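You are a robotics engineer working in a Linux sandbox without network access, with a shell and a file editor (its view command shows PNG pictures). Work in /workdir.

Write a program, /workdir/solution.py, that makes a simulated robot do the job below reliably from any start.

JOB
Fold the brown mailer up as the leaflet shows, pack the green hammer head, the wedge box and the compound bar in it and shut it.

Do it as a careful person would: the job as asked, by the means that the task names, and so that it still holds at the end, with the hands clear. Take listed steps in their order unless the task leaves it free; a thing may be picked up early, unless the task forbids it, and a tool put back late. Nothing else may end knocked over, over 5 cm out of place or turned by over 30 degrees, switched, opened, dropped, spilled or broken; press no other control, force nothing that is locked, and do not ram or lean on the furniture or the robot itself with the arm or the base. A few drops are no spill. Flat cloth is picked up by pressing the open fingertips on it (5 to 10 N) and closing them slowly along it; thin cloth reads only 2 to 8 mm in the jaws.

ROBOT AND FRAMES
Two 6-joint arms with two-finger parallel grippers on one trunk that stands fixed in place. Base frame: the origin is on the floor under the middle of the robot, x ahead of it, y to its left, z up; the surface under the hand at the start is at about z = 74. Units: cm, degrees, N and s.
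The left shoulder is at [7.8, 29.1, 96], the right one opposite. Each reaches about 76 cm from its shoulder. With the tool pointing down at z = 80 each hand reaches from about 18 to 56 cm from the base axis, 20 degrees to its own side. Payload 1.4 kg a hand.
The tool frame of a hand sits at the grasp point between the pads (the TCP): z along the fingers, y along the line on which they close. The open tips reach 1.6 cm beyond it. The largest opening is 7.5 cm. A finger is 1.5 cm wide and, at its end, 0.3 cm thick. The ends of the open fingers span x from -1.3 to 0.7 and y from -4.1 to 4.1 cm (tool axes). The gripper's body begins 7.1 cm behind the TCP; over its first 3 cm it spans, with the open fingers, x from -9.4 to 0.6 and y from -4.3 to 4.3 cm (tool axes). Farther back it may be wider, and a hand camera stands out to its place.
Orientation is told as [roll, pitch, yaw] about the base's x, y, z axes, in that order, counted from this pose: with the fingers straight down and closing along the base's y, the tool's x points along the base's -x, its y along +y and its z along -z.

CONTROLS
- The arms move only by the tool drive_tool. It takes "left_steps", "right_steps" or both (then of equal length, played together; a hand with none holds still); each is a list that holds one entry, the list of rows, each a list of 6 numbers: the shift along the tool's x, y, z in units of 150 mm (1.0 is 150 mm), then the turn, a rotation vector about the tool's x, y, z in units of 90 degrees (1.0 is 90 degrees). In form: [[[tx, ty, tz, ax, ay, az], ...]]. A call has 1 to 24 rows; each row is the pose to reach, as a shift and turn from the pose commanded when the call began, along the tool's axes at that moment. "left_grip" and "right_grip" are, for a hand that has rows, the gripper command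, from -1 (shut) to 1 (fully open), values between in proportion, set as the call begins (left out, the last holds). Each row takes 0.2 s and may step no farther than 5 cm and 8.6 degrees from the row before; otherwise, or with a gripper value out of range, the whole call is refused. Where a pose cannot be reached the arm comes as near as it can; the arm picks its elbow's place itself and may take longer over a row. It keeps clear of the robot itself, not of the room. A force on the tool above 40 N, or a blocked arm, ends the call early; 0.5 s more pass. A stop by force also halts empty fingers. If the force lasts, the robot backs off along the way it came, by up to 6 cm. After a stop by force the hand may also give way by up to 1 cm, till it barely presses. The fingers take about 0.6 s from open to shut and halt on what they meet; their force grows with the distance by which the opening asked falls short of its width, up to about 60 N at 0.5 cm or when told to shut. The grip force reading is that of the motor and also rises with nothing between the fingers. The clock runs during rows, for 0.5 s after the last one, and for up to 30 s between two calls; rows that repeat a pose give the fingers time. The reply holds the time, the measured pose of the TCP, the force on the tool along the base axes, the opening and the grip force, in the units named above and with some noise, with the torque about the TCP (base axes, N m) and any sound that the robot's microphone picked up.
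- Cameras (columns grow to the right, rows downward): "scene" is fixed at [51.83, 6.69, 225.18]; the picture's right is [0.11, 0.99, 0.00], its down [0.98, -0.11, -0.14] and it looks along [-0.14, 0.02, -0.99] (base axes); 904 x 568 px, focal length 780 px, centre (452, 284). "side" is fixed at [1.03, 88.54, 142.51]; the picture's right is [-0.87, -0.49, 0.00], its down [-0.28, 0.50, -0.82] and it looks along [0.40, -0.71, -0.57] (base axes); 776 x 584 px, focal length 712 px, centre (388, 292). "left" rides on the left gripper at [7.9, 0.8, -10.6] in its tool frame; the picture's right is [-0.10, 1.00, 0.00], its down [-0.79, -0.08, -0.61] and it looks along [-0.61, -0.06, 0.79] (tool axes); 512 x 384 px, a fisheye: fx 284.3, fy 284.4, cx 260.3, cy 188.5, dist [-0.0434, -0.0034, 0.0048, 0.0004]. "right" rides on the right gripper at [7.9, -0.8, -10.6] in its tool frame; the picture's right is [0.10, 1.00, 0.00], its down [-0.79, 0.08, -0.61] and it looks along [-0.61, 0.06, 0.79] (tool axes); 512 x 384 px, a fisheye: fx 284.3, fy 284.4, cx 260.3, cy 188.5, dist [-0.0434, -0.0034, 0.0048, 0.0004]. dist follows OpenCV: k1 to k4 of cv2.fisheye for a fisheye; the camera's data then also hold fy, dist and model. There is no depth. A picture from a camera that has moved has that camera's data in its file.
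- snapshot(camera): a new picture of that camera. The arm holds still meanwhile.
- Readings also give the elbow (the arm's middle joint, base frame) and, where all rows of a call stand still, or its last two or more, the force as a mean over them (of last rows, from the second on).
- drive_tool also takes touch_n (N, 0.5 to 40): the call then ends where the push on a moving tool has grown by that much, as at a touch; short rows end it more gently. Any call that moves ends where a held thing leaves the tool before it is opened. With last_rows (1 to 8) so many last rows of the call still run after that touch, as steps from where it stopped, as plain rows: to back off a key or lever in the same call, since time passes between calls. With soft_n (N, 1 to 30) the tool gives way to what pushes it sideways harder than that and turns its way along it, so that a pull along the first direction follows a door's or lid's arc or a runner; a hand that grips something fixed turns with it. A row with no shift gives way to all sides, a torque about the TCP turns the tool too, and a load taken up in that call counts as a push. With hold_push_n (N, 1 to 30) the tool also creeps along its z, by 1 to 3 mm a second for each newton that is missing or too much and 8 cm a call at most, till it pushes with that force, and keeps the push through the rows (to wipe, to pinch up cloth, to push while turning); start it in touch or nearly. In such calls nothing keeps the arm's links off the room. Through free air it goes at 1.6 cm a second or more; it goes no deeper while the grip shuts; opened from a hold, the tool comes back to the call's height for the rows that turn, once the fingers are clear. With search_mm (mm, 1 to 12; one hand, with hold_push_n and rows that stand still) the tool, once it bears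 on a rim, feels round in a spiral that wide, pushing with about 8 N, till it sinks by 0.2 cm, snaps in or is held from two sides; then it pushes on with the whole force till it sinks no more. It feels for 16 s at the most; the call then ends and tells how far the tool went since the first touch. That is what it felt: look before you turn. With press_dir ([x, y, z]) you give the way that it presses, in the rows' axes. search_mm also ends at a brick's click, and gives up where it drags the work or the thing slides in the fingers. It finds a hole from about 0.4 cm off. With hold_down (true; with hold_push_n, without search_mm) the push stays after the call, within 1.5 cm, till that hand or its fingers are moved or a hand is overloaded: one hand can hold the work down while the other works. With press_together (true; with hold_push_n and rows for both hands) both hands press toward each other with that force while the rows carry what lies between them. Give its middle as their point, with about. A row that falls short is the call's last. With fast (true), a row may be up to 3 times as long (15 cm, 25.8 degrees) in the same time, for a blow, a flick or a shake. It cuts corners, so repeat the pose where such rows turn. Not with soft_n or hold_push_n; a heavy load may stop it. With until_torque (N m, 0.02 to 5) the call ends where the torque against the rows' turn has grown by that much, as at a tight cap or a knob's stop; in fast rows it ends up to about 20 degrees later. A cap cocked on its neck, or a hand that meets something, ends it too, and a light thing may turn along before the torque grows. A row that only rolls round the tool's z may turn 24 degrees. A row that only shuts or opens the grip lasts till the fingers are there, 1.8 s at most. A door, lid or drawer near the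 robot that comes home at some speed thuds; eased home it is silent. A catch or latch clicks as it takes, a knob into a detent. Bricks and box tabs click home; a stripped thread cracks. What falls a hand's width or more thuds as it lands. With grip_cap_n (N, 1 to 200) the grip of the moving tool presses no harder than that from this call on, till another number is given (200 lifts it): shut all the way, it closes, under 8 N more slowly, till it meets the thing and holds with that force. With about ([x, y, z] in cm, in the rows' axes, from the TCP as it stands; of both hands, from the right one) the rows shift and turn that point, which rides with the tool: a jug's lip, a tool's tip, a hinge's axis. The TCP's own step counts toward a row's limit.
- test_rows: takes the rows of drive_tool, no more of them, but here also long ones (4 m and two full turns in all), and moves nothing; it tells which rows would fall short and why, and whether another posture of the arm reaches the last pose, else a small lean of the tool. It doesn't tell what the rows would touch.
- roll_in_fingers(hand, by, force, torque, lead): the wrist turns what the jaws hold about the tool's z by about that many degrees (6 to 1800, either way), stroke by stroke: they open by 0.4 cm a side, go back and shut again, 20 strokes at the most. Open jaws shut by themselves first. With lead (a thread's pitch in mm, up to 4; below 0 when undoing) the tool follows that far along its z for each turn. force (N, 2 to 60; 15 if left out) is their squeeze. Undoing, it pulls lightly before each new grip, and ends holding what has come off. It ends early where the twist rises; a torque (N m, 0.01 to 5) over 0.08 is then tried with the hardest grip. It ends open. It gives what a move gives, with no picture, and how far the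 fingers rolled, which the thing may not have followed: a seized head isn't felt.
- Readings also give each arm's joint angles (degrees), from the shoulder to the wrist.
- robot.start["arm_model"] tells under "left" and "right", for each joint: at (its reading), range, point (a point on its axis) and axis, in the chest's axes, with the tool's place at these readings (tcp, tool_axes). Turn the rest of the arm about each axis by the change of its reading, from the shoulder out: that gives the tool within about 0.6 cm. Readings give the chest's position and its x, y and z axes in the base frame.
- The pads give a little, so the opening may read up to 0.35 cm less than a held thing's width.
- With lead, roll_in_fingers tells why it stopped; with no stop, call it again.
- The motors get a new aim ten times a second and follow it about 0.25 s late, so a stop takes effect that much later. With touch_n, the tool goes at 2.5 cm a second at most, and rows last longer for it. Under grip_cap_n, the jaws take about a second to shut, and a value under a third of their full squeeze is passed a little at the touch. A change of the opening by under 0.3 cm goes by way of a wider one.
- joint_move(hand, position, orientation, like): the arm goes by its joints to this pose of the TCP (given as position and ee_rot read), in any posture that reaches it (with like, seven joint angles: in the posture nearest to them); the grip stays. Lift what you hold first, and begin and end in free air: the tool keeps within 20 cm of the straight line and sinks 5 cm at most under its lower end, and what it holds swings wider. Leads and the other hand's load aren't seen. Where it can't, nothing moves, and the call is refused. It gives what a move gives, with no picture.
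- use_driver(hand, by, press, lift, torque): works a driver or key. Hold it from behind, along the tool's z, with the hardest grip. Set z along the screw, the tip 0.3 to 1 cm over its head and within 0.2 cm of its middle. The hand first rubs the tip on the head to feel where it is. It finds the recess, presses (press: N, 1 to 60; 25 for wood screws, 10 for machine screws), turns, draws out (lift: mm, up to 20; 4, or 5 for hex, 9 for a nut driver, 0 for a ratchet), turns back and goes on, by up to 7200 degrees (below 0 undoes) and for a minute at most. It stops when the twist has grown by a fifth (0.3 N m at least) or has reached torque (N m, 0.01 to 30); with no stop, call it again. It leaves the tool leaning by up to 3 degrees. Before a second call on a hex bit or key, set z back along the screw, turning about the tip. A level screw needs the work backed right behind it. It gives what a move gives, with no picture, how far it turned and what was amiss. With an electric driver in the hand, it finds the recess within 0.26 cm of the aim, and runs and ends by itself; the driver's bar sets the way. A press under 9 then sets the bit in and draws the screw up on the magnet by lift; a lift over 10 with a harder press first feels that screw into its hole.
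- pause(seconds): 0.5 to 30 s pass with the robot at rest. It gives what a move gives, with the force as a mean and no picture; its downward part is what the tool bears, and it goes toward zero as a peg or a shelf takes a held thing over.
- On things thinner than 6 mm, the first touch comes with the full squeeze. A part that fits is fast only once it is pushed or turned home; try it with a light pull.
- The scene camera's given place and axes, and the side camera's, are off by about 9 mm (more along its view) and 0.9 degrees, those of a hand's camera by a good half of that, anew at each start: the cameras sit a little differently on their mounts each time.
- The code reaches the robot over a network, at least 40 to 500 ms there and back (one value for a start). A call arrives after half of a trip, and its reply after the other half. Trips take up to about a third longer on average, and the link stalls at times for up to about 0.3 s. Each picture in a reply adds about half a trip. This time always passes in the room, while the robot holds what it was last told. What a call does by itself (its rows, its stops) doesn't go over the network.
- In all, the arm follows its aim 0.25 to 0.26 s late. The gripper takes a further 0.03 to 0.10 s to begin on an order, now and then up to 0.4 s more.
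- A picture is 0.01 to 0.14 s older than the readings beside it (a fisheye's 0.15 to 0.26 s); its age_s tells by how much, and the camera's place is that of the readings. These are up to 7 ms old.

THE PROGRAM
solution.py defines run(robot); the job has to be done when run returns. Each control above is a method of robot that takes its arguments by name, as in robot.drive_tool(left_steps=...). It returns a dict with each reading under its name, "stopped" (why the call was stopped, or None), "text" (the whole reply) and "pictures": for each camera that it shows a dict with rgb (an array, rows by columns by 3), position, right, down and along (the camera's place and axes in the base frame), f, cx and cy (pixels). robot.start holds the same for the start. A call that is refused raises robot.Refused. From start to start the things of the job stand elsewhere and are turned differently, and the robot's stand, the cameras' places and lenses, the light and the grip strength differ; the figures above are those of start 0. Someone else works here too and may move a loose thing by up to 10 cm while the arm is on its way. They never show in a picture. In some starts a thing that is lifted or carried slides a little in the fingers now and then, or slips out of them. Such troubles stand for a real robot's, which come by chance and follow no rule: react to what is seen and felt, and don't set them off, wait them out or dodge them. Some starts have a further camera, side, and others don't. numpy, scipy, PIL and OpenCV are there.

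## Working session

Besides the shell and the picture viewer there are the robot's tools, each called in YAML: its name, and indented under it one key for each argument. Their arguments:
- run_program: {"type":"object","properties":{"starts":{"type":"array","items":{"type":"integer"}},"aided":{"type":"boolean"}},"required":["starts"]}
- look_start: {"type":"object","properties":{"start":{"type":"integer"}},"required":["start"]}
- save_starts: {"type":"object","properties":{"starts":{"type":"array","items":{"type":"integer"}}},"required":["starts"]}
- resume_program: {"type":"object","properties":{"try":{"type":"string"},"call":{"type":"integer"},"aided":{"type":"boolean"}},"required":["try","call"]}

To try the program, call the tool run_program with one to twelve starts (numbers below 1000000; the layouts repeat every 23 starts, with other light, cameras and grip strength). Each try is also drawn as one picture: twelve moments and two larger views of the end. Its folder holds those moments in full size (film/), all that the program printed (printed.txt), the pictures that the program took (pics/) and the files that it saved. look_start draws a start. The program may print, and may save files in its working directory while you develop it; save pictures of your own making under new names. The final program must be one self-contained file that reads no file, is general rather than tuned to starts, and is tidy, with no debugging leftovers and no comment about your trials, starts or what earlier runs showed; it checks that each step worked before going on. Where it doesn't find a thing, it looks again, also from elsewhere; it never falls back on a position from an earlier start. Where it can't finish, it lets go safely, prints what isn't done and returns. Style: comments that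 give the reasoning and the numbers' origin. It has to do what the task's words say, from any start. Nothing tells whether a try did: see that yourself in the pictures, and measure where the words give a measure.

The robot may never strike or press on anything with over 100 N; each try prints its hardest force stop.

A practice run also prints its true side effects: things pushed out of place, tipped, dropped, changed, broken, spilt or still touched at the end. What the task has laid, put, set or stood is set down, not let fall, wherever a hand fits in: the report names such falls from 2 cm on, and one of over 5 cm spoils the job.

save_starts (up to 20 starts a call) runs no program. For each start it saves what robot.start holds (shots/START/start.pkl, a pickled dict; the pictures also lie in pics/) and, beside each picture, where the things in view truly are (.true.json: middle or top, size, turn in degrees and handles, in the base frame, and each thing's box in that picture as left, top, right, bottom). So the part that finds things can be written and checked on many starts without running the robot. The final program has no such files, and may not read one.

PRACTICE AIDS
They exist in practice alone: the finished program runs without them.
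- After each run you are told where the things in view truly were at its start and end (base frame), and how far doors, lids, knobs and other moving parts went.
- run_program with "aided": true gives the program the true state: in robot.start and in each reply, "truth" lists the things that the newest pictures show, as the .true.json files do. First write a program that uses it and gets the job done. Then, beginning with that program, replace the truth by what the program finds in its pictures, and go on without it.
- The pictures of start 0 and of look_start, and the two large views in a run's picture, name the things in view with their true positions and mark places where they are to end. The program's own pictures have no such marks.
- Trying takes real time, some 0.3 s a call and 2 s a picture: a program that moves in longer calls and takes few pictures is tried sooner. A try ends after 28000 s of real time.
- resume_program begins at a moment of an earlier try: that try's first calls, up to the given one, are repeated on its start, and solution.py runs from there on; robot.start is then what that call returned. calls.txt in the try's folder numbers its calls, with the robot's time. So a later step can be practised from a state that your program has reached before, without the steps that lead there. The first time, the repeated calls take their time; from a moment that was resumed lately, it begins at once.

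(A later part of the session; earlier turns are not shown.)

```bash
cd /workdir; ls; cat mk.py; cat dev2.py; wc -l new/*
```

```text
cal1.pkl
cal1.py
cal2.py
cal3.py
cal4.pkl
cal4.py
dev2.py
dry.py
dry2.py
e4.py
ed.py
ev.py
fake.py
fit.py
ft.py
kin2.py
lg.py
load.py
mk.py
mk0.py
mont.py
new
new_050
new_052
new_055
old
pics
plan.py
q1.py
q10.py
q11.py
q2.py
q3.py
q4.py
q5.py
q6.py
q7.py
q8.py
q9.py
runs
rv.py
selfmodel.pkl
shots
show.py
sm.py
solution.py
src
start0
t.py
t2.py
t3.py
t4.py
tools.py
twin.py
v
"""mk.py CLASS body [run call]"""
import sys,glob,pickle,base64
st=''
if len(sys.argv)>3:
    S=pickle.load(open(glob.glob('runs/'+sys.argv[3])[0]+'/shots.pkl','rb'))['states'];st='STATE=%r\n'%base64.b64encode([z for n,t,z in S if n==int(sys.argv[4])][-1])
open('solution.py','w').write(''.join(open(f).read() for f in sorted(glob.glob('new/[a-y]_*.py')))+'\nBASE=%s\n'%sys.argv[1]+open('dev2.py').read()+st+'\nL,R="left","right"\ndef exp(d):\n    %s\n'%sys.argv[2])


import pickle, traceback, zlib, base64
np.set_printoptions(precision=1, suppress=True, linewidth=200, legacy='1.25')
NOTES = ['']; _print = print
LONG = {'front wall': 'front', 'back wall': 'back', 'lid': 'lid', 'tuck flap': 'flap'}
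for _s in SIGN:
    LONG.update({f'{_s} {a}': f'{_s} {b}' for a, b in (('front ear', 'front ear'), ('back ear', 'back ear'), ('outer wall', 'wall'), ('wall top', 'rim'), ('inner wall', 'liner'), ('lid wing', 'wing'))})
def brief(n): return n[:2] if ' ' not in n else n[0].upper() + {'wall': 'w', 'rim': 'r', 'liner': 'l', 'wing': 'g', 'front ear': 'fe', 'back ear': 'be'}[n.split(' ', 1)[1]]
class Spy:
    def __init__(s, robot): s.r = robot; s.start = robot.start; s.Refused = robot.Refused; s.log = []; s.true = dict(FLAT); s.items = {}; s.pics = []; s.fresh = set()
    def __getattr__(s, name):
        def f(**kw):
            try: r = getattr(s.r, name)(**kw)
            except s.Refused as e: print('   REFUSED', name, str(e)[:200]); raise
            s.log.append((name, kw, {k: v for k, v in r.items() if k != 'pictures'}))
            for l in r['text'].split('\n'):
                if l and not l.startswith(('left_', 'right_', 'chest', 'clock', 'taken')) and 'joints allow' not in l and 'stops so far' not in l: print('   >>', l[:160])
            if name == 'snapshot':
                s.pics.append(r['pictures'][kw['camera']])
                for t in r.get('truth', ()):
                    if t['name'] == 'brown mailer': s.true.update(x=t['centre'][0], y=t['centre'][1], z=t['centre'][2] - 74.1, yaw=t['yaw'], tilt=t['tilt']); s.fresh.add('x')
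                    elif 'mailer' not in t['name']: s.items[t['name']] = (*t['centre'], t['yaw'], t['tilt'])
                    elif 'now' in t and t['name'][13:] in LONG: s.true[LONG[t['name'][13:]]] = t['now']; s.fresh.add(LONG[t['name'][13:]])
            return r
        return f
class Dev(BASE):
    def __init__(s, robot):
        if STATE:
            Rig.__init__(s, robot); s.__dict__.update(pickle.loads(zlib.decompress(base64.b64decode(STATE)))); s.aim = {h: Way(*w) for h, w in s.aim.items()}; robot.true.update(s.truth0)
            for h in SIGN: s.arm[h].fix = s.fix[h]
        else: super().__init__(robot)
        s.shots = []; s.shown = {}; s.states = []
    def shoot(s, *cameras):
        s.robot.fresh = set(); views = super().shoot(*cameras)
        pics = [{**p, 'rgb': cv2.imencode('.png', np.asarray(p['rgb'], np.uint8))[1]} for p in s.robot.pics[-len(cameras):]] if KEEP else [{**p, 'rgb': None} for p in s.robot.pics[-len(cameras):]]
        s.robot.pics = []
        s.shots.append(dict(tag='/'.join(f.name for f in traceback.extract_stack()[-5:-1]), clock=s.last['clock'], call=len(s.robot.log), cams=cameras, pics=pics, poses=[(v.place, v.axes, v.cast) for v in views],
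                            balls=np.vstack([s.balls(h) for h in SIGN]), box=dict(s.box), true=dict(s.robot.true), fresh=s.robot.fresh, items=dict(s.robot.items)))
        return views
    def gauge(s):
        T = s.robot.true; G = s.G; p = G[0] + turn(UP, G[2]) @ (vec(T['x'], T['y'], 0) - G[1])
        return {**{k: T[k] for k in NAMES[1:]}, 'x': p[0], 'y': p[1], 'yaw': T['yaw'] + G[2]}
    def calibrate(s, leans):
        super().calibrate(leans); T = s.robot.true
        s.turns = getattr(s, 'turns', []) + [wrap(s.box['yaw'] - T['yaw'])]
        s.G = s.centre, vec(T['x'], T['y'], 0), np.mean(s.turns)
    def see(s, *a):
        before, unsure = dict(s.box), dict(s.unsure)
        try: super().see(*a)
        finally: g = s.gauge(); s.shots[-1].update(box=before, unsure=unsure, gauge=g, seen=dict(s.box), used=1, fast=dict(s.fast))
        s.note('SEE', len(s.shots) - 1, s.cost, *['!%s %.1f' % (brief(k), s.box[k]) for k in g if (k in POSE or k in s.robot.fresh) and abs(wrap(s.box[k] - g[k])) > {'x': .5, 'y': .5, 'yaw': 2}.get(k, 5)])
    def note(s, *a):
        if a[-1] in ('left', 'right') if isinstance(a[-1], str) else 0: a = *a[:-1], s.lag(a[-1]), s.opening(a[-1])
        T = s.robot.true; ch = {k: T[k] for k in NAMES[1:] if abs(T[k] - s.shown.get(k, 0)) > 2}; s.shown.update(ch)
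        print(' ', *[round(float(x), 2) if isinstance(x, (float, np.floating)) else x for x in a], '| t%.0f' % s.last['clock'], '%g %g %g' % (T['x'], T['y'], T['yaw']) * (a[0] in ('SEE', 'stroke')), *['%s=%.0f' % (brief(k), v) for k, v in ch.items()])
    def keep(s, tag):
        d = {k: v for k, v in s.__dict__.items() if k not in ('robot', 'last', 'shots', 'states', 'shown')}
        d.update(aim={h: tuple(w) for h, w in s.aim.items()}, sightings=[], arm=None, fix={h: s.arm[h].fix for h in SIGN}, truth0=dict(s.robot.true)); del d['arm']
        s.states.append((len(s.robot.log), tag, zlib.compress(pickle.dumps(d)))); print('#%d' % len(s.robot.log), tag)
    def attempt(s, action, *a):
        s.keep(' '.join([action.__name__, *map(str, a)])); return super().attempt(action, *a)
    def save(s):
        pickle.dump(dict(shots=s.shots, states=s.states, **{k: getattr(s, k, None) for k in ('placings', 'trusted', 'mount', 'cast', 'obstacles', 'brink', 'free', 'edge', 'things')}, fix={h: s.arm[h].fix for h in SIGN}), open('shots.pkl', 'wb'))
KEEP = False; VISION = False; STATE = None
def run(robot):
    global print
    print = lambda *a: NOTES.append(' '.join(map(str, a)))
    spy = Spy(robot); d = Dev(spy)
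    try: exp(d)
    except Exception as e: print('FAIL', getattr(d, 'goal', 0), repr(e)[:200], [(f.name, f.lineno) for f in traceback.extract_tb(e.__traceback__)][2:])
    finally: open('notes.txt', 'w').write('\n'.join(NOTES) + '\n'); _print(NOTES[-1]); d.save(); pickle.dump(spy.log, open('log.pkl', 'wb'))
def peek(d):
    note = d.note
    def f(*a): d.shoot(*d.fixed); note(*a)
    d.note = f
  132 new/a_kin.py
   49 new/b_body.py
  165 new/c_arm.py
   85 new/d_card.py
  194 new/e_view.py
  174 new/f_eyes.py
  237 new/g_layout.py
  622 new/h_fold.py
 1658 total
```

```bash
cd /workdir; cat new/h_fold.py
```

```text
BESIDE = (22, 0, 14), grip(45)


def locked(side):
    return {side + " wall": 90, side + " rim": 82, side + " liner": 98, side + " front ear": 90, side + " back ear": 90}


class Hands(Arranger):
    held = None
    sprung = 75

    def frame(self, h):
        return turn(UP, self.box["yaw"]) * [-SIGN[h], 1, 1]

    def way(self, h, place, axes, force=ZERO, step=2.5, finger=0):
        B = self.frame(h)
        arm, force = B @ axes[:, 1] * finger, B @ force
        return Way(self.centre + B @ place - arm, B @ axes * [1, -SIGN[h], 1], np.r_[force, np.cross(arm, force)], step)

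    def go(self, h, *ways, **options):
        self.move({h: [self.way(h, *w) for w in ways]}, **options)

    def fly(self, h, *way):
        self.jump(h, self.way(h, *way))

    def lag(self, h):
        return self.frame(h).T @ (self.aim[h].place - self.tip(h)[0])

    def insist(self, h, most, within=0.2, tries=3):
        for _ in range(tries):
            if norm(self.lag(h)) < within:
                break
            force = self.load(h)
            force *= min(1, most / norm(force))
            self.move({h: [self.aim[h]._replace(wrench=np.r_[force, self.aim[h].wrench[3:]])]})
        return norm(self.lag(h))

    def trace(self, h, *ways, most=5, extra=ZERO, **options):
        for way in ways:
            way = self.way(h, *way)
            self.move({h: [way._replace(wrench=way.wrench + np.r_[extra, ZERO])]}, **options)
            self.follow()
            extra = 0.3 * extra + 0.7 * (self.load(h) - way.wrench[:3])
            extra *= min(1, most / norm(extra))
        return extra

    def hold(self, h, u, v, axes, force=18, height=0.3):
        p = vec(u, v, height)
        self.go(h, (p + 1.5 * UP, axes), (p + 0.8 * UP, axes), width=0)
        p = p + self.lag(h) * [1, 1, 0]
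        self.go(h, (p, axes, ZERO, 0.4), (p, axes, -2 * UP), (p, axes, -force * UP))

    def lift(self, h, by=8):
        p, R = self.aim[h][:2]
        self.move({h: [Way(p, R), Way(p + by * UP, R)]})

    def pinch(self, h, angle, force=0, moment=0, r=2.5):
        place = np.interp(r, [2.5, 12], [5, 7]), -6.15 - r * cos(angle), 0.14 + r * sin(angle)
        way = self.way(h, place, grip(28, min(90 - angle, 22), 0), -force * UP)
        return way._replace(wrench=way.wrench + np.r_[ZERO, self.frame("right") @ (-moment * U)])

    def take_front(self, h):
        if self.pincher == h:
            return
        if self.pincher:
            self.let_go()
            self.see()
        angle = self.box["front"]
        self.expect({"front": 86})
        self.jump(h, self.pinch(h, 82, r=12))
        self.move({h: [self.pinch(h, angle, r=8.5)]}, width=7, rest=1, grip_cap_n=200)
        self.move({h: [self.pinch(h, angle)]})
        self.go(h, width=0, rest=1)
        self.move({h: [self.pinch(h, 86, 2, 6)]})
        require(0.08 < self.opening(h) < 0.7, "the fingers missed the front wall")
        self.pincher, self.sprung = h, max(angle, 74)

    def let_go(self, angle=87):
        if h := self.pincher:
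            self.follow()
            self.pincher = self.held = None
            self.expect({"front": self.sprung})
            self.move({h: [self.pinch(h, angle)]})
            self.move({h: [self.pinch(h, angle)] * 2 + [self.pinch(h, 87, r=12)]}, width=4.5)

    def bring(self, h, *pose):
        goal = self.station(*pose)
        if not self.lies_at(goal, 1.8, 3):
            skew = wrap(self.box["yaw"] + 90)
            carrier = h if SIGN[h] * skew < 10 else OTHER[h]
            self.take_front(carrier)
            self.box.update(zip(POSE, goal))
            self.held = None
            self.move({carrier: [self.pinch(carrier, 85)]})
            self.insist(carrier, 4, 0.7, 2)
        self.take_front(h)

    def anchor(self, h, *pose):
        self.bring(h, *pose)
        self.move({h: [self.pinch(h, 87, 13, 6)]})
        self.see()
        p, R = self.tip(h)
        self.held = turn(UP, -self.box["yaw"]) @ (self.centre - p), self.box["yaw"] - heading(R[:, 1])

    def follow(self):
        if self.held:
            (offset, twist), (p, R) = self.held, self.tip(self.pincher)
            yaw = wrap(heading(R[:, 1]) + twist)
            self.box.update(zip(POSE, [*(p + turn(UP, yaw) @ offset)[:2], yaw]))


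class Walls(Hands):
    def nip(self, h):
        def at(angle, force=0, share=1.05, z=0, step=2.5, shove=0):
            R = turn(U, 2.2 - angle) @ grip(camera=0)
            inner = np.sign(R[1, 1]) * width
            return vec(4, -5.75, CARD + z) + shift - R[:, 1] * inner * (1 - share), R, vec(0, shove, -force), step, inner * (share - 0.5)

        width, shift, lifted = 7.5, ZERO, 0
        self.fly(h, *at(0, z=6))
        for squeeze in (20, 20, 26, 16):
            self.go(h, at(0, z=1.5), at(0, z=0.8), width=width, grip_cap_n=200)
            shift = self.lag(h) * [1, 1, 0]
            self.go(h, at(0, step=0.4), at(0, 18, 0.77))
            self.go(h, *[at(0, 18, share) for share in (0.8, 0.82, 0.85, 0.9)], width=5.2, grip_cap_n=squeeze)
            width = self.opening(h)
            self.go(h, *[at(angle, 18, shove=angle / 10) for angle in (4, 12, 20, 28, 35)])
            lifted += self.opening(h) > 5.7
            self.note("nip", width, h)
            width = 7.5
            self.go(h, at(35, 18), at(21, 12, 1), at(8, 6, 1), at(8), at(4, z=1.5), width=width, grip_cap_n=200)
            if lifted == 2:
                break
        self.lift(h, 4)

    def raise_front(self):
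        def at(angle, force, push, bite=2):
            edge = vec(4, -6.15 - 6.7 * cos(angle), 6.7 * sin(angle))
            return edge + bite * vec(0, sin(lean), -cos(lean)), R, force * vec(0, cos(push), sin(push)), 1, 3

        h, holder = "right", grip(35, 0, 0)
        if self.box["front"] < 14:
            self.lay_out(self.front_station())
            self.expect({"front": 16})
            self.nip(h)
            self.see()
        for lean in (22, 18, 14, 10):
            R = grip(28, lean, 0)
            way = self.way(h, (4, -14, 0.6), R, finger=3)
            if trunk_gap(arm_balls(h, joints_for(h, *self.between(h, way, way, 0)), 6)) > 1.6:
                break
        self.note("lean", lean)
        self.expect({"front": 52})
        self.fly(h, (4, -14, 6), R, ZERO, 2.5, 3)
        self.fly("left", (4, 1.5, 6), holder)
        self.hold("left", 4, 1.5, holder)
        self.go(h, ((4, -14, 1.5), R, ZERO, 2, 3), ((4, -14, 0.6), R, ZERO, 0.5, 3), width=6)
        self.insist(h, 2, 0.25, 2)
        self.go(h, ((4, -11.9, 0.5), R, self.aim[h].wrench[2] * UP + 2 * V, 0.7, 3))
        self.note("down", h)
        brace = self.aim["left"]._replace(wrench=self.aim["left"].wrench + np.r_[self.frame(h) @ (-4 * V), ZERO])
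        self.move({h: [self.way(h, *at(*x)) for x in ((22, 5, 30), (30, 6, 35), (40, 6, 33))], "left": [brace]})
        self.note("hooked", h)
        self.trace(h, at(52, 6, 27), at(66, 6.5, 18), at(80, 7, 10), at(92, 7.5, -3), most=3.5)
        self.note("up", h)
        self.go(h, at(80, 4, 10), at(60, 1, 20), at(35, 0, 0, 1))
        self.lift("left", 9)
        self.park("left")
        self.lift(h, 5)
        self.park(h)

    def front_station(self):
        return self.station(max(40, self.edge + 15), -4, -86, 2)

    def crease_front(self):
        h = "left"
        self.bring(h, 36, -3, -84)
        self.move({h: [self.pinch(h, angle, 6, 38) for angle in stages(90, 143, 7)]})
        self.note("over", h)
        self.move({h: [self.pinch(h, 110, 3, 15), self.pinch(h, 85)]})
        self.let_go()
        self.park(h)

    def tilt(self, h, angle):
        way, B = self.pinch(h, 85), self.frame(h)
        R, pivot = B @ turn(V, angle) @ B.T, self.centre + B @ (24.5 * U)
        self.move({h: [way, Way(pivot + R @ (way.place - pivot), R @ way.axes)]})

    def behind(self, angle, r=20.2, share=1, out=0):
        R = grip(*blend(angle, {10: (58, 0, -90, 5), 50: (58, 0, -90, -5), 90: (58, 0, -85, -18), 112: (38, -25, -45, -8), 130: (15, -22, -28, 0), 155: (10, -8, -25, 0)}))
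        along, normal = vec(0, cos(angle), sin(angle)), vec(0, -sin(angle), cos(angle))
        gap = np.interp(angle, [0, 15, 90, 150], [-0.4, 1.2, 0.5, 0.2])
        place = vec(np.interp(angle, [20, 80, 120], [6.5, 5.5, 4]) + out, 6.15, 0.14) + r * along - gap * normal
        return place, R, share * np.interp(angle, [133, 160], [38, 66]) / r * normal, 1.8

    def raise_back(self):
        at, steep = self.behind, grip(12, 12, 0)
        place, R = at(0)[:2]
        self.bring("left", 37, -3, -110)
        self.see()
        self.fly("right", place + (8, 0, 8), R)
        self.tilt("left", 7)
        self.go("right", (place + (6, 0, 1.2), R), (place + (5, 0, 0), R, ZERO, 0.6), width=0)
        self.note("before", "right")
        self.go("right", (place + self.lag("right")[2] * UP, R, ZERO, 1))
        self.note("under", "right")
        self.let_go()
        self.expect({"back": 3})
        self.see("right")
        self.expect({"back": 30})
        self.fly("left", (1, -0.5, 12), steep)
        self.go("left", width=0, rest=1)
        self.hold("left", 1, 0.5, steep)
        self.go("right", at(8, share=0.5), *[at(angle) for angle in stages(8, 82, 10)])
        self.note("up", "right")
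        self.go("right", at(70, share=0.6), at(58, share=0.3), at(42, share=0), at(42, share=0, out=12))
        self.lift("left", 9)
        self.park(*SIGN)

    def crease_back(self):
        at, flat, angle = self.behind, grip(34, 5, -150), self.box["back"]
        if not self.lies_at((37, -4, -111), 4.5, 8):
            self.bring("left", 37, -3, -110)
            self.let_go()
            self.see()
        self.expect({"back": 79})
        self.fly("left", (16, -0.5, 10), flat)
        self.hold("left", 15, -0.5, flat, 20)
        holding = self.aim["left"]
        self.fly("right", *at(angle - 6, share=0, out=12))
        self.go("right", at(angle - 6, share=0), at(max(angle, 70), share=0.6), at(85), at(100), at(112, 17), at(120, 13), width=0)
        self.move({"left": [holding._replace(wrench=holding.wrench + np.r_[self.frame("left") @ (4 * V), ZERO])]})
        self.trace("right", at(122, 10), at(118, 8, 0.8), at(114, 6.5, 0.7), at(112, 5.3, 0.6), at(112, 5.3, 0.6))
        self.trace("right", *[at(a, 5.3) for a in stages(112, 158, 10)], at(158, 5.3))
        self.note("over", "right")
        self.move({"left": [holding], "right": [self.way("right", *at(*x)) for x in ((145, 5.3, 0.6), (128, 5.3, 0.5), (112, 5.3, 0.3), (100, 5.5, 0.1), (80, 6, 0), (80, 6, 0, 14))]})
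        self.park("right")
        self.lift("left", 9)
        self.park("left")

    def ear(self, h, end, to=147):
        def at(angle, force=2):
            along, normal = vec(cos(angle), -end * sin(angle), 0), vec(-sin(angle), -end * cos(angle), 0)
            leans = {-40: (38, -4, -90), 0: (42, -12, -90), 35: (42, -3, -115), 70: (30, 16, -148), 130: (26, 26, -163)} if end > 0 else {-10: (25, 18, -150), 55: (33, 18, -148), 125: (35, 4, -157)}
            z = blend(angle, {-15: 1.3, 50: 1.9, 147: 1.6}) if end > 0 else 2.8
            return vec(10, 6.15 * end, z) + 4.3 * along - 0.55 * normal, grip(*blend(angle, leans)), force * normal, 1.5

        first = at(-50 if end > 0 else -35, 0)
        self.fly(h, first[0] + (9, -2, 6), first[1])
        self.go(h, (first[0] + (6, 0, 2), first[1]), first, at(-35, 0), at(-15, 0), width=0)
        self.trace(h, *[at(a) for a in stages(0, to, 15)], at(to), most=4)
        self.note("ear", h)
        self.go(h, at(125, 1), at(100, 0), ((15, 0, 6), at(55)[1]), ((20, 0, 9), at(55)[1]))
        self.follow()

    def fold_ears(self, h):
        self.anchor(OTHER[h], 40, -SIGN[h] / 2, -90)
        for end, name in ((1, h + " back ear"), (-1, h + " front ear")):
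            if self.box[name] < 62:
                self.expect({name: 80})
                self.ear(h, end)
        self.park(h)

    def on_side(self, wall, roll=0, width=6.8, share=1):
        def along(angle):
            return vec(cos(angle), 0, sin(angle))

        total = wall + roll
        top = min(90, max(roll / 2, 1.5 * roll - 60))
        gap, r = blend(total, {0: (0, 3.7), 20: (0.45, 3.7), 90: (0.45, 3.7), 180: (0.2, 3.6), 215: (0.2, 3.8), 240: (0.2, 4.9), 270: (0.2, 5.4)})
        place = vec(10.32, -1, 0.14) + 6.7 * along(wall) + 0.68 * along(wall + top) + r * along(total) - gap * along(total + 90)
        side, pitch, force, push = blend(total, {0: (58, 8, 2.5, 90), 25: (58, 16, 2.5, 115), 50: (51, 25, 2.5, 140), 90: (40, 25, 2.5, 180), 105: (37, 25, 5.5, 200),
                                                 145: (28, 25, 6, 238), 180: (20, 25, 6, 255), 225: (8, 25, 7.5, 272), 250: (0, 25, 6, 270), 270: (0, 25, 0, 270)})
        return place, grip(side) @ turn(V, -pitch), share * force * along(push), 1.3, width / 2

    def raise_side(self, h):
        at, holder = self.on_side, OTHER[h]
        R, anchored = at(0)[1], self.aim[holder]
        self.fly(h, (27, -1, 7), R)
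        self.tilt(holder, 4.5)
        self.go(h, ((27, -1, 2.2), R), ((26, -1, 1.1), R, ZERO, 0.5), ((22.5, -1, 1.1), R, ZERO, 1), width=0)
        self.note("under", h)
        self.move({holder: [Way(*anchored[:2]), anchored]})
        self.follow()
        self.go(h, *[at(angle, width=0) for angle in stages(0, 45, 9)])
        self.go(h, *[at(angle) for angle in stages(50, 90, 10)], width=6.8)
        self.note("up", h)
        self.trace(h, *[at(90, angle) for angle in stages(0, 55, 14)])
        self.note("half", h)

    def catch_side(self, h, wall):
        def at(angle, side, force=2, width=7.5):
            place = vec(10.32, -1, 0.14) + turn(V, -angle) @ (np.interp(side, [20, 40], [4.8, 5.5]), 0, -0.3)
            return place, grip(side) @ turn(V, -25), force * turn(V, -angle) @ UP, 1.3, -width / 2

        place, R, *rest = at(wall - 14, 57, 0)
        self.go(h, width=7.5, rest=1, grip_cap_n=200)
        self.fly(h, place - 9 * R[:, 2], R, *rest)
        self.go(h, (place, R, *rest), *[at(angle, np.interp(angle, [60, 90], [57, 42])) for angle in stages(wall - 5, 90, 10)])
        self.note("up", h)
        self.go(h, at(90, 45, 2, 4.8), width=4.8)
        self.trace(h, at(90, 35, 2, 4.8), at(90, 25, 2, 4.8), most=3)
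        self.note("caught", h)

    def behind_lid(self, angle, force=0, out=0, step=2.5):
        return vec(7.5 + out, 6.65 + 11 * cos(angle), 11 * sin(angle)), grip(58), -force * V, step

    def prop(self, h):
        at = self.behind_lid
        self.expect({"back": 89})
        self.fly(h, *BESIDE)
        self.go(h, at(64, out=12), at(62), at(72), at(91, 1, step=0.7), width=0)
        self.note("propped", h)

    def unprop(self, h):
        self.go(h, self.behind_lid(76, step=0.7), self.behind_lid(70, out=12), BESIDE)

    def press_home(self, h):
        def at(height, force=0, step=2.5):
            return (10, -1, height), self.on_side(90, 180)[1], -force * UP, step

        def rub(*ways, **options):
            if self.clicks < 2:
                self.go(h, *ways, **options)
                self.note("rub", ways[-1][0][2], options, h)

        if self.opening(h) < 1.4:
            rub(at(1.2, 8), width=0, grip_cap_n=10)
            rub(at(1.1, 14))
            for squeeze in (7.5, 10, 13):
                rub(at(0.6, 6, 0.15), width=0.98)
                rub(at(0.6), at(2.8), width=1.3)
                rub(at(2.6, squeeze), at(1.2, 1.5 * squeeze, 0.12), width=0, grip_cap_n=squeeze)
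            rub(at(0.6, 6, 0.15), width=0.98)
        self.go(h, at(1.4), at(1.5), at(10), width=6, grip_cap_n=200)

    def lock_side(self, h):
        at, holder = self.on_side, OTHER[h]
        self.anchor(holder, 40, -SIGN[h] / 2, -90)
        wall, roll = self.box[h + " wall"], self.box[h + " rim"] + self.box[h + " liner"]
        self.expect(locked(h))
        if wall < 15:
            self.raise_side(h)
        elif roll < 140:
            self.catch_side(h, wall)
        else:
            place, *rest = at(90, 143, 5.5, 0)
            self.go(h, width=5.5, rest=1, grip_cap_n=200)
            self.fly(h, place + 8 * UP, *rest)
            self.go(h, (place, *rest))
        self.sprung = 88
        self.move({holder: [self.pinch(holder, 90, 4, 10)]})
        if self.box["back"] < 84:
            self.let_go(91)
            self.prop(holder)
        self.go(h, *[at(90, angle) for angle in stages(55, 95, 10) if wall < 15])
        self.note("level", h)
        self.trace(h, *[at(90, angle, 4.8) for angle in stages(95, 128, 11) if roll < 140], width=4.8)
        self.note("128", h)
        self.trace(h, at(90, 143, 4), at(90, 150, 4), width=4)
        self.note("down", h)
        self.go(h, at(90, 160, 2.8), at(90, 170, 1.8), at(90, 180, 1), width=0, grip_cap_n=200, rest=3)
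        self.note("shut", h)
        self.press_home(h)
        self.park(h)
        if not self.pincher:
            self.unprop(holder)
        if self.clicks > 1:
            self.fast.update(locked(h))
        else:
            self.let_go()


class Lid(Walls):
    def on_lid(self, lid, u, s, out=0):
        return vec(u, 6.15, 6.85) + turn(U, lid) @ (0, out, s)

    def lean(self):
        return self.box["lid"] + 1.55 * (self.box["back"] - 90)

    def swing_wing(self, h, to=105):
        def at(angle, moment=0, out=0):
            R = grip(42, 0, 0, angle)
            way = self.way(h, self.on_lid(0, 9.2, 7.6) + turn(UP, -angle) @ (3.4 * U) - out * R[:, 2], R)
            return way._replace(wrench=np.r_[ZERO, SIGN[h] * moment * UP])

        self.jump(h, at(0, out=7))
        self.move({h: [at(0, out=6), at(0)]}, width=7.5, grip_cap_n=200)
        self.go(h, width=0, rest=2)
        self.move({h: [at(a, 22) for a in stages(0, to, 8)]})
        self.note("swung", h)
        self.move({h: [at(to - 20, 12), at(58)]})
        self.move({h: [at(58)] * 2 + [at(58, out=7)]}, width=5)
        self.note("let", h)

    def squeeze_wing(self, h):
        R = grip(66, 0, 0, 8)
        rest = self.box["lid"] + 2 * (self.box["back"] - 90)

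        def at(angle, width=6.8, share=1):
            force, lean = blend(angle, {50: (0, 0), 75: (2, 1), 100: (4.5, -1), 130: (4.5, -3)})
            along, normal = vec(cos(angle), -sin(angle), 0), vec(-sin(angle), -cos(angle), 0)
            push = force * share * vec(normal[0], min(normal[1], 0), 0)
            return self.on_lid(rest + lean, 9.2, 6.8) + 4.4 * along - 0.3 * normal + width / 2 * turn(UP, -8) @ V, R, push, 1.5

        self.fly(h, at(50)[0] + (6, 0, 1), R)
        self.go(h, at(50), at(70), width=6.8, grip_cap_n=200)
        self.trace(h, at(85), at(100), most=3)
        self.note("w100", h)
        self.trace(h, at(113, 6), at(125, 6), width=6, most=3)
        self.trace(h, at(130, 4), width=4, most=3)
        self.note("w125", h)
        self.go(h, (self.on_lid(rest - 2, 6.4, 6.8, -0.6), R, -2 * U, 1), width=1, rest=3)
        self.note("w165", h)
        place = at(100, 6.5)[0]
        self.go(h, at(130, 5, 0), (place, R), (place + (8, 0, 2), R), width=6.5)
        self.note("winged", h)

    def fold_wing(self, h):
        self.anchor(OTHER[h], 38, 0, -90)
        if self.lean() < -4:
            self.prop(h)
            self.unprop(h)
        if self.box[h + " wing"] < 35:
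            self.expect({h + " wing": 55})
            self.swing_wing(h)
            self.see()
            require(self.box[h + " wing"] > 35, "the wing slipped out of the fingers")
        self.expect({h + " wing": 91})
        self.squeeze_wing(h)
        self.park(h)

    def bend_flap(self, h, to=70):
        def at(angle, moment=0, out=0):
            R = grip(55, angle, 0)
            way = self.way(h, self.on_lid(-3 - angle / 14, 4, 12) + turn(U, angle) @ (3 * UP) - out * R[:, 2], R)
            return way._replace(wrench=np.r_[self.frame(h) @ (moment / 10 * V), self.frame("right") @ (moment * U)])

        self.anchor(OTHER[h], 38, 0, -90)
        self.expect({"flap": 38})
        self.jump(h, at(0, out=9))
        self.move({h: [at(0, out=8), at(0)]}, width=7.5)
        self.go(h, width=0, rest=2)
        self.move({h: [at(a, 32) for a in stages(0, to, 8)]})
        self.note("flap", h)
        self.move({h: [at(to - 20, 16), at(to / 2)]})
        self.move({h: [at(to / 2)] * 2 + [at(to / 2, out=9)]}, width=5)
        self.park(h)
        self.let_go()
        self.park(*SIGN)

    def backstop(self, force=0, out=0):
        return vec(3 + 4 * out, 7 + min(out, 1.5), 5 + out), grip(58, 0, -90, -4), -force * V

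    def straddled(self, h):
        (p, R), B = self.tip(h), self.frame(h)
        tips = [B.T @ (p + s * self.opening(h) / 2 * R[:, 1] - self.centre) - self.on_lid(0, 0, 0) for s in (1, -1)]
        front, back = sorted(tips, key=lambda tip: tip[1])
        lid = wrap(heading(back[1:]) - 90)
        flap = turn(U, -lid) @ front - 12 * UP
        return lid, wrap(heading(flap[1:]) - 90)

    def tuck(self, h):
        def at(lid, flap, width=7.2):
            lid = max(lid, min(open_lid, 52))
            r = np.interp(flap, [70, 105], [4.8, 4.2])
            R, moment = turn(U, lid + flap), np.clip(0.52 * (flap - open_flap), 0, 21.5)
            excess = moment * (r + 12 * cos(flap)) / r - np.clip(1.05 * (lid - open_lid), 0, 42)
            reach = r * sin(flap) - 0.45 * cos(flap) + 0.35
            lean = max(0, lid - np.degrees(np.arccos(min(1, reach / width))))
            if flap < 100:
                force = R @ vec(0, -moment / r, -excess / (12 * sin(flap)))
            else:
                force = -moment / r * R @ V + excess / 8 * turn(U, lid) @ V
            axes = grip(np.interp(lid + flap, [50, 130], [50, 25]), lean, 0)
            return self.on_lid(lid, 0, 12) + R @ (0, 0.45, r), axes, force, 1.2, -width / 2 * np.sign(axes[1, 1])

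        open_lid, open_flap = self.lean(), self.box["flap"]
        self.expect({"lid": 37, "flap": 62})
        place, *rest = at(open_lid, open_flap)
        self.fly(h, place + (2, -1, 3.5 + 3 * (open_lid > 20)), *rest)
        self.go(h, width=7.2, rest=2)
        bent = [open_flap + share * (92 - open_flap) for share in (0, 0.07, 0.22, 0.44, 0.72, 1)]
        self.go(h, at(open_lid, bent[0]), at(open_lid / 2 + 8, bent[1]), at(15, bent[2]))
        extra = self.trace(h, at(21, bent[3]), at(22, bent[4]), at(22, bent[5]), at(22, 97), most=4)
        self.note("s1", self.frame(h).T @ extra, h)
        extra = self.trace(h, at(23, 102, 5.5), width=5.5, most=4, extra=extra)
        self.note("s1", self.frame(h).T @ extra, h)
        for push, width, lids in ((1, 5.5, (30, 38)), (2.5, 6, (44, 51, 56, 62, 66))):
            self.go(OTHER[h], self.backstop(push))
            for lid in lids:
                extra = self.trace(h, at(lid, 108, width), width=width, most=6, extra=extra)
                felt, flap = self.straddled(h)
                extra = extra + self.frame(h) @ (0.1 * (108 - flap) * V)
                self.note("s2", lid, felt, flap, self.frame(h).T @ extra, h)
                require(lid < 51 or felt > 32, "a wing does not go in")
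                require(lid != 51 or flap > 99, "the flap does not bend far enough")

    def shut(self):
        def press(lid, lean, force, width=7.5, out=0.3):
            axes = grip(22, lean, 0)
            return self.on_lid(lid, 0, 6.6, out), axes, -force * UP, 0.5, width / 2 * np.sign(axes[1, 1])

        h, lid = "right", self.lean()
        self.fly("left", *BESIDE)
        self.go("left", self.backstop(out=4), self.backstop(out=1), width=0)
        if lid > 58 and self.box["flap"] > 80:
            place, *rest = press(lid, 0, 0)
            self.fly(h, place + 7 * UP, *rest)
            self.go("left", self.backstop())
            self.go(h, (place + UP, rest[0], ZERO, 2, rest[-1]), (place, *rest), width=7.5)
        else:
            self.tuck(h)
            for force in (8, 10, 12):
                self.move({h: [self.way(h, *press(72, 6, force, 6))], "left": [self.way("left", *self.backstop())]})
                if self.straddled(h)[0] > 64:
                    break
        self.note("s4", h)
        self.expect({"back": 91, "lid": 91, "flap": 88})
        self.go(h, press(77, -4, 9), press(83, -12, 10), press(90, -12, 11), width=7.5, rest=2)
        self.note("s5", h)
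        self.lift(h, 5)
        self.go("left", self.backstop(out=4))


class Folder(Lid):
    def pack(self, name):
        self.set_aside(name)
        grasp, R = self.pick(name, [25]), grip(0, 25)
        h = grasp.hand
        u = -SIGN[h] * THINGS[name].slot
        spot = self.centre + self.frame(h) @ (21, -1.5, 0)
        beside = Grasp(h, spot, wrap(self.box["yaw"] + 90 - bearing(h, spot)), 25, 0)
        self.move({h: [clasp(Grasp(h, *(a + (b - a) * t for a, b in zip(grasp[1:], beside[1:]))), 3.3) for t in np.linspace(0, 1, 7)]})
        self.go(h, ((17, -1.5, 9), R), ((u, -1.5, 9), R), ((u, 0, 7.5), R), ((u, 0.2, 2.5), R))
        self.note("over", h)
        self.put(h, name, self.way(h, (u, 0.2, 0.6), R))
        self.go(h, ((u, -4, 12), R), ((u, -4.5, 16), grip(0, 12)))
        span = np.arange(-13, 13, 0.25)
        score, x, y, yaw = search_thing(self.shoot(h), THINGS[name], self.box["x"] + span, self.box["y"] + span, self.free)
        self.note("inside", name, score, x, y, yaw)
        self.go(h, ((22, -4.5, 16), R))
        require(score > 0.3, f"the {name} is not seen in the mailer")
        self.things[name] = vec(x, y, TABLE), yaw

    def packed(self, name):
        return (abs((self.things[name][0] - self.centre) @ self.frame("right")) < (9.5, 6, 1)).all()

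    def retreat(self):
        self.expect({"front": self.sprung} if self.pincher else {})
        self.pincher = self.held = None
        for h in SIGN:
            p, R = self.tip(h)
            for away in (6 * UP - 8 * R[:, 2], -5 * R[:, 2], 4 * UP)[:3 * (p[2] < 93)]:
                with suppress(Trouble):
                    self.move({h: [Way(p, R)]})
                    self.move({h: [Way(p, R), Way(p, R), Way(p + away, R)]}, width=min(7.5, self.opening(h) + 2.5), grip_cap_n=200)
                    break
        self.park(*SIGN)

    def attempt(self, action, *arguments):
        action(*arguments)

    def achieve(self, goal, done, action, *arguments):
        self.goal = goal
        for tries in range(5):
            if done(tries):
                return
            try:
                self.attempt(action, *arguments)
            except Trouble as trouble:
                print(f"Trouble with the step '{goal}': {trouble}.")
                self.retreat()
                for name in THINGS.keys() & arguments:
                    self.seek(name)
            if "front" in self.fast:
                self.find_blank()
            else:
                self.see()
        require(done(5), "five tries did not do it")

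    def bend(self, least, panels, action, *arguments):
        self.achieve("fold the " + " and the ".join(panels), lambda tries: min(self.box[name] for name in panels) > least - tries, action, *arguments)

    def job(self):
        self.calibrate(LEANS)
        self.survey()
        for name in THINGS:
            self.achieve(f"clear the {name} away", lambda tries: self.aside(*self.things[name]), self.set_aside, name)
        self.achieve("slide the mailer to where both hands reach it", lambda tries: self.lies_at(self.front_station()), self.lay_out, tuple(self.front_station()))
        self.calibrate(LEANS[1::2])
        self.fold()

    def fold(self):
        self.bend(30, ["front"], self.raise_front)
        self.bend(62, ["front"], self.crease_front)
        self.bend(18, ["back"], self.raise_back)
        self.bend(65, ["back"], self.crease_back)
        for h in SIGN:
            self.bend(62, [h + " back ear", h + " front ear"], self.fold_ears, h)
        for h in ("right", "left"):
            self.clicks = 0
            self.achieve(f"lock the {h} side", lambda tries: self.fast.get(h + " liner"), self.lock_side, h)
        if self.pincher and self.box["left wing"] < 20:
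            self.let_go()
            self.see()
        for name in THINGS:
            self.achieve(f"pack the {name}", lambda tries: self.packed(name), self.pack, name)
        self.achieve("shut the lid", lambda tries: self.box["back"] + self.box["lid"] > 176 and self.box["flap"] > 75, self.close)

    def close(self):
        if self.box["lid"] < 22:
            for h in SIGN:
                self.bend(88.5, [h + " wing"], self.fold_wing, h)
            self.bend(29, ["flap"], self.bend_flap, "right")
        if self.pincher:
            self.let_go()
            self.see()
        self.goal = "shut the lid"
        self.attempt(self.shut)
```

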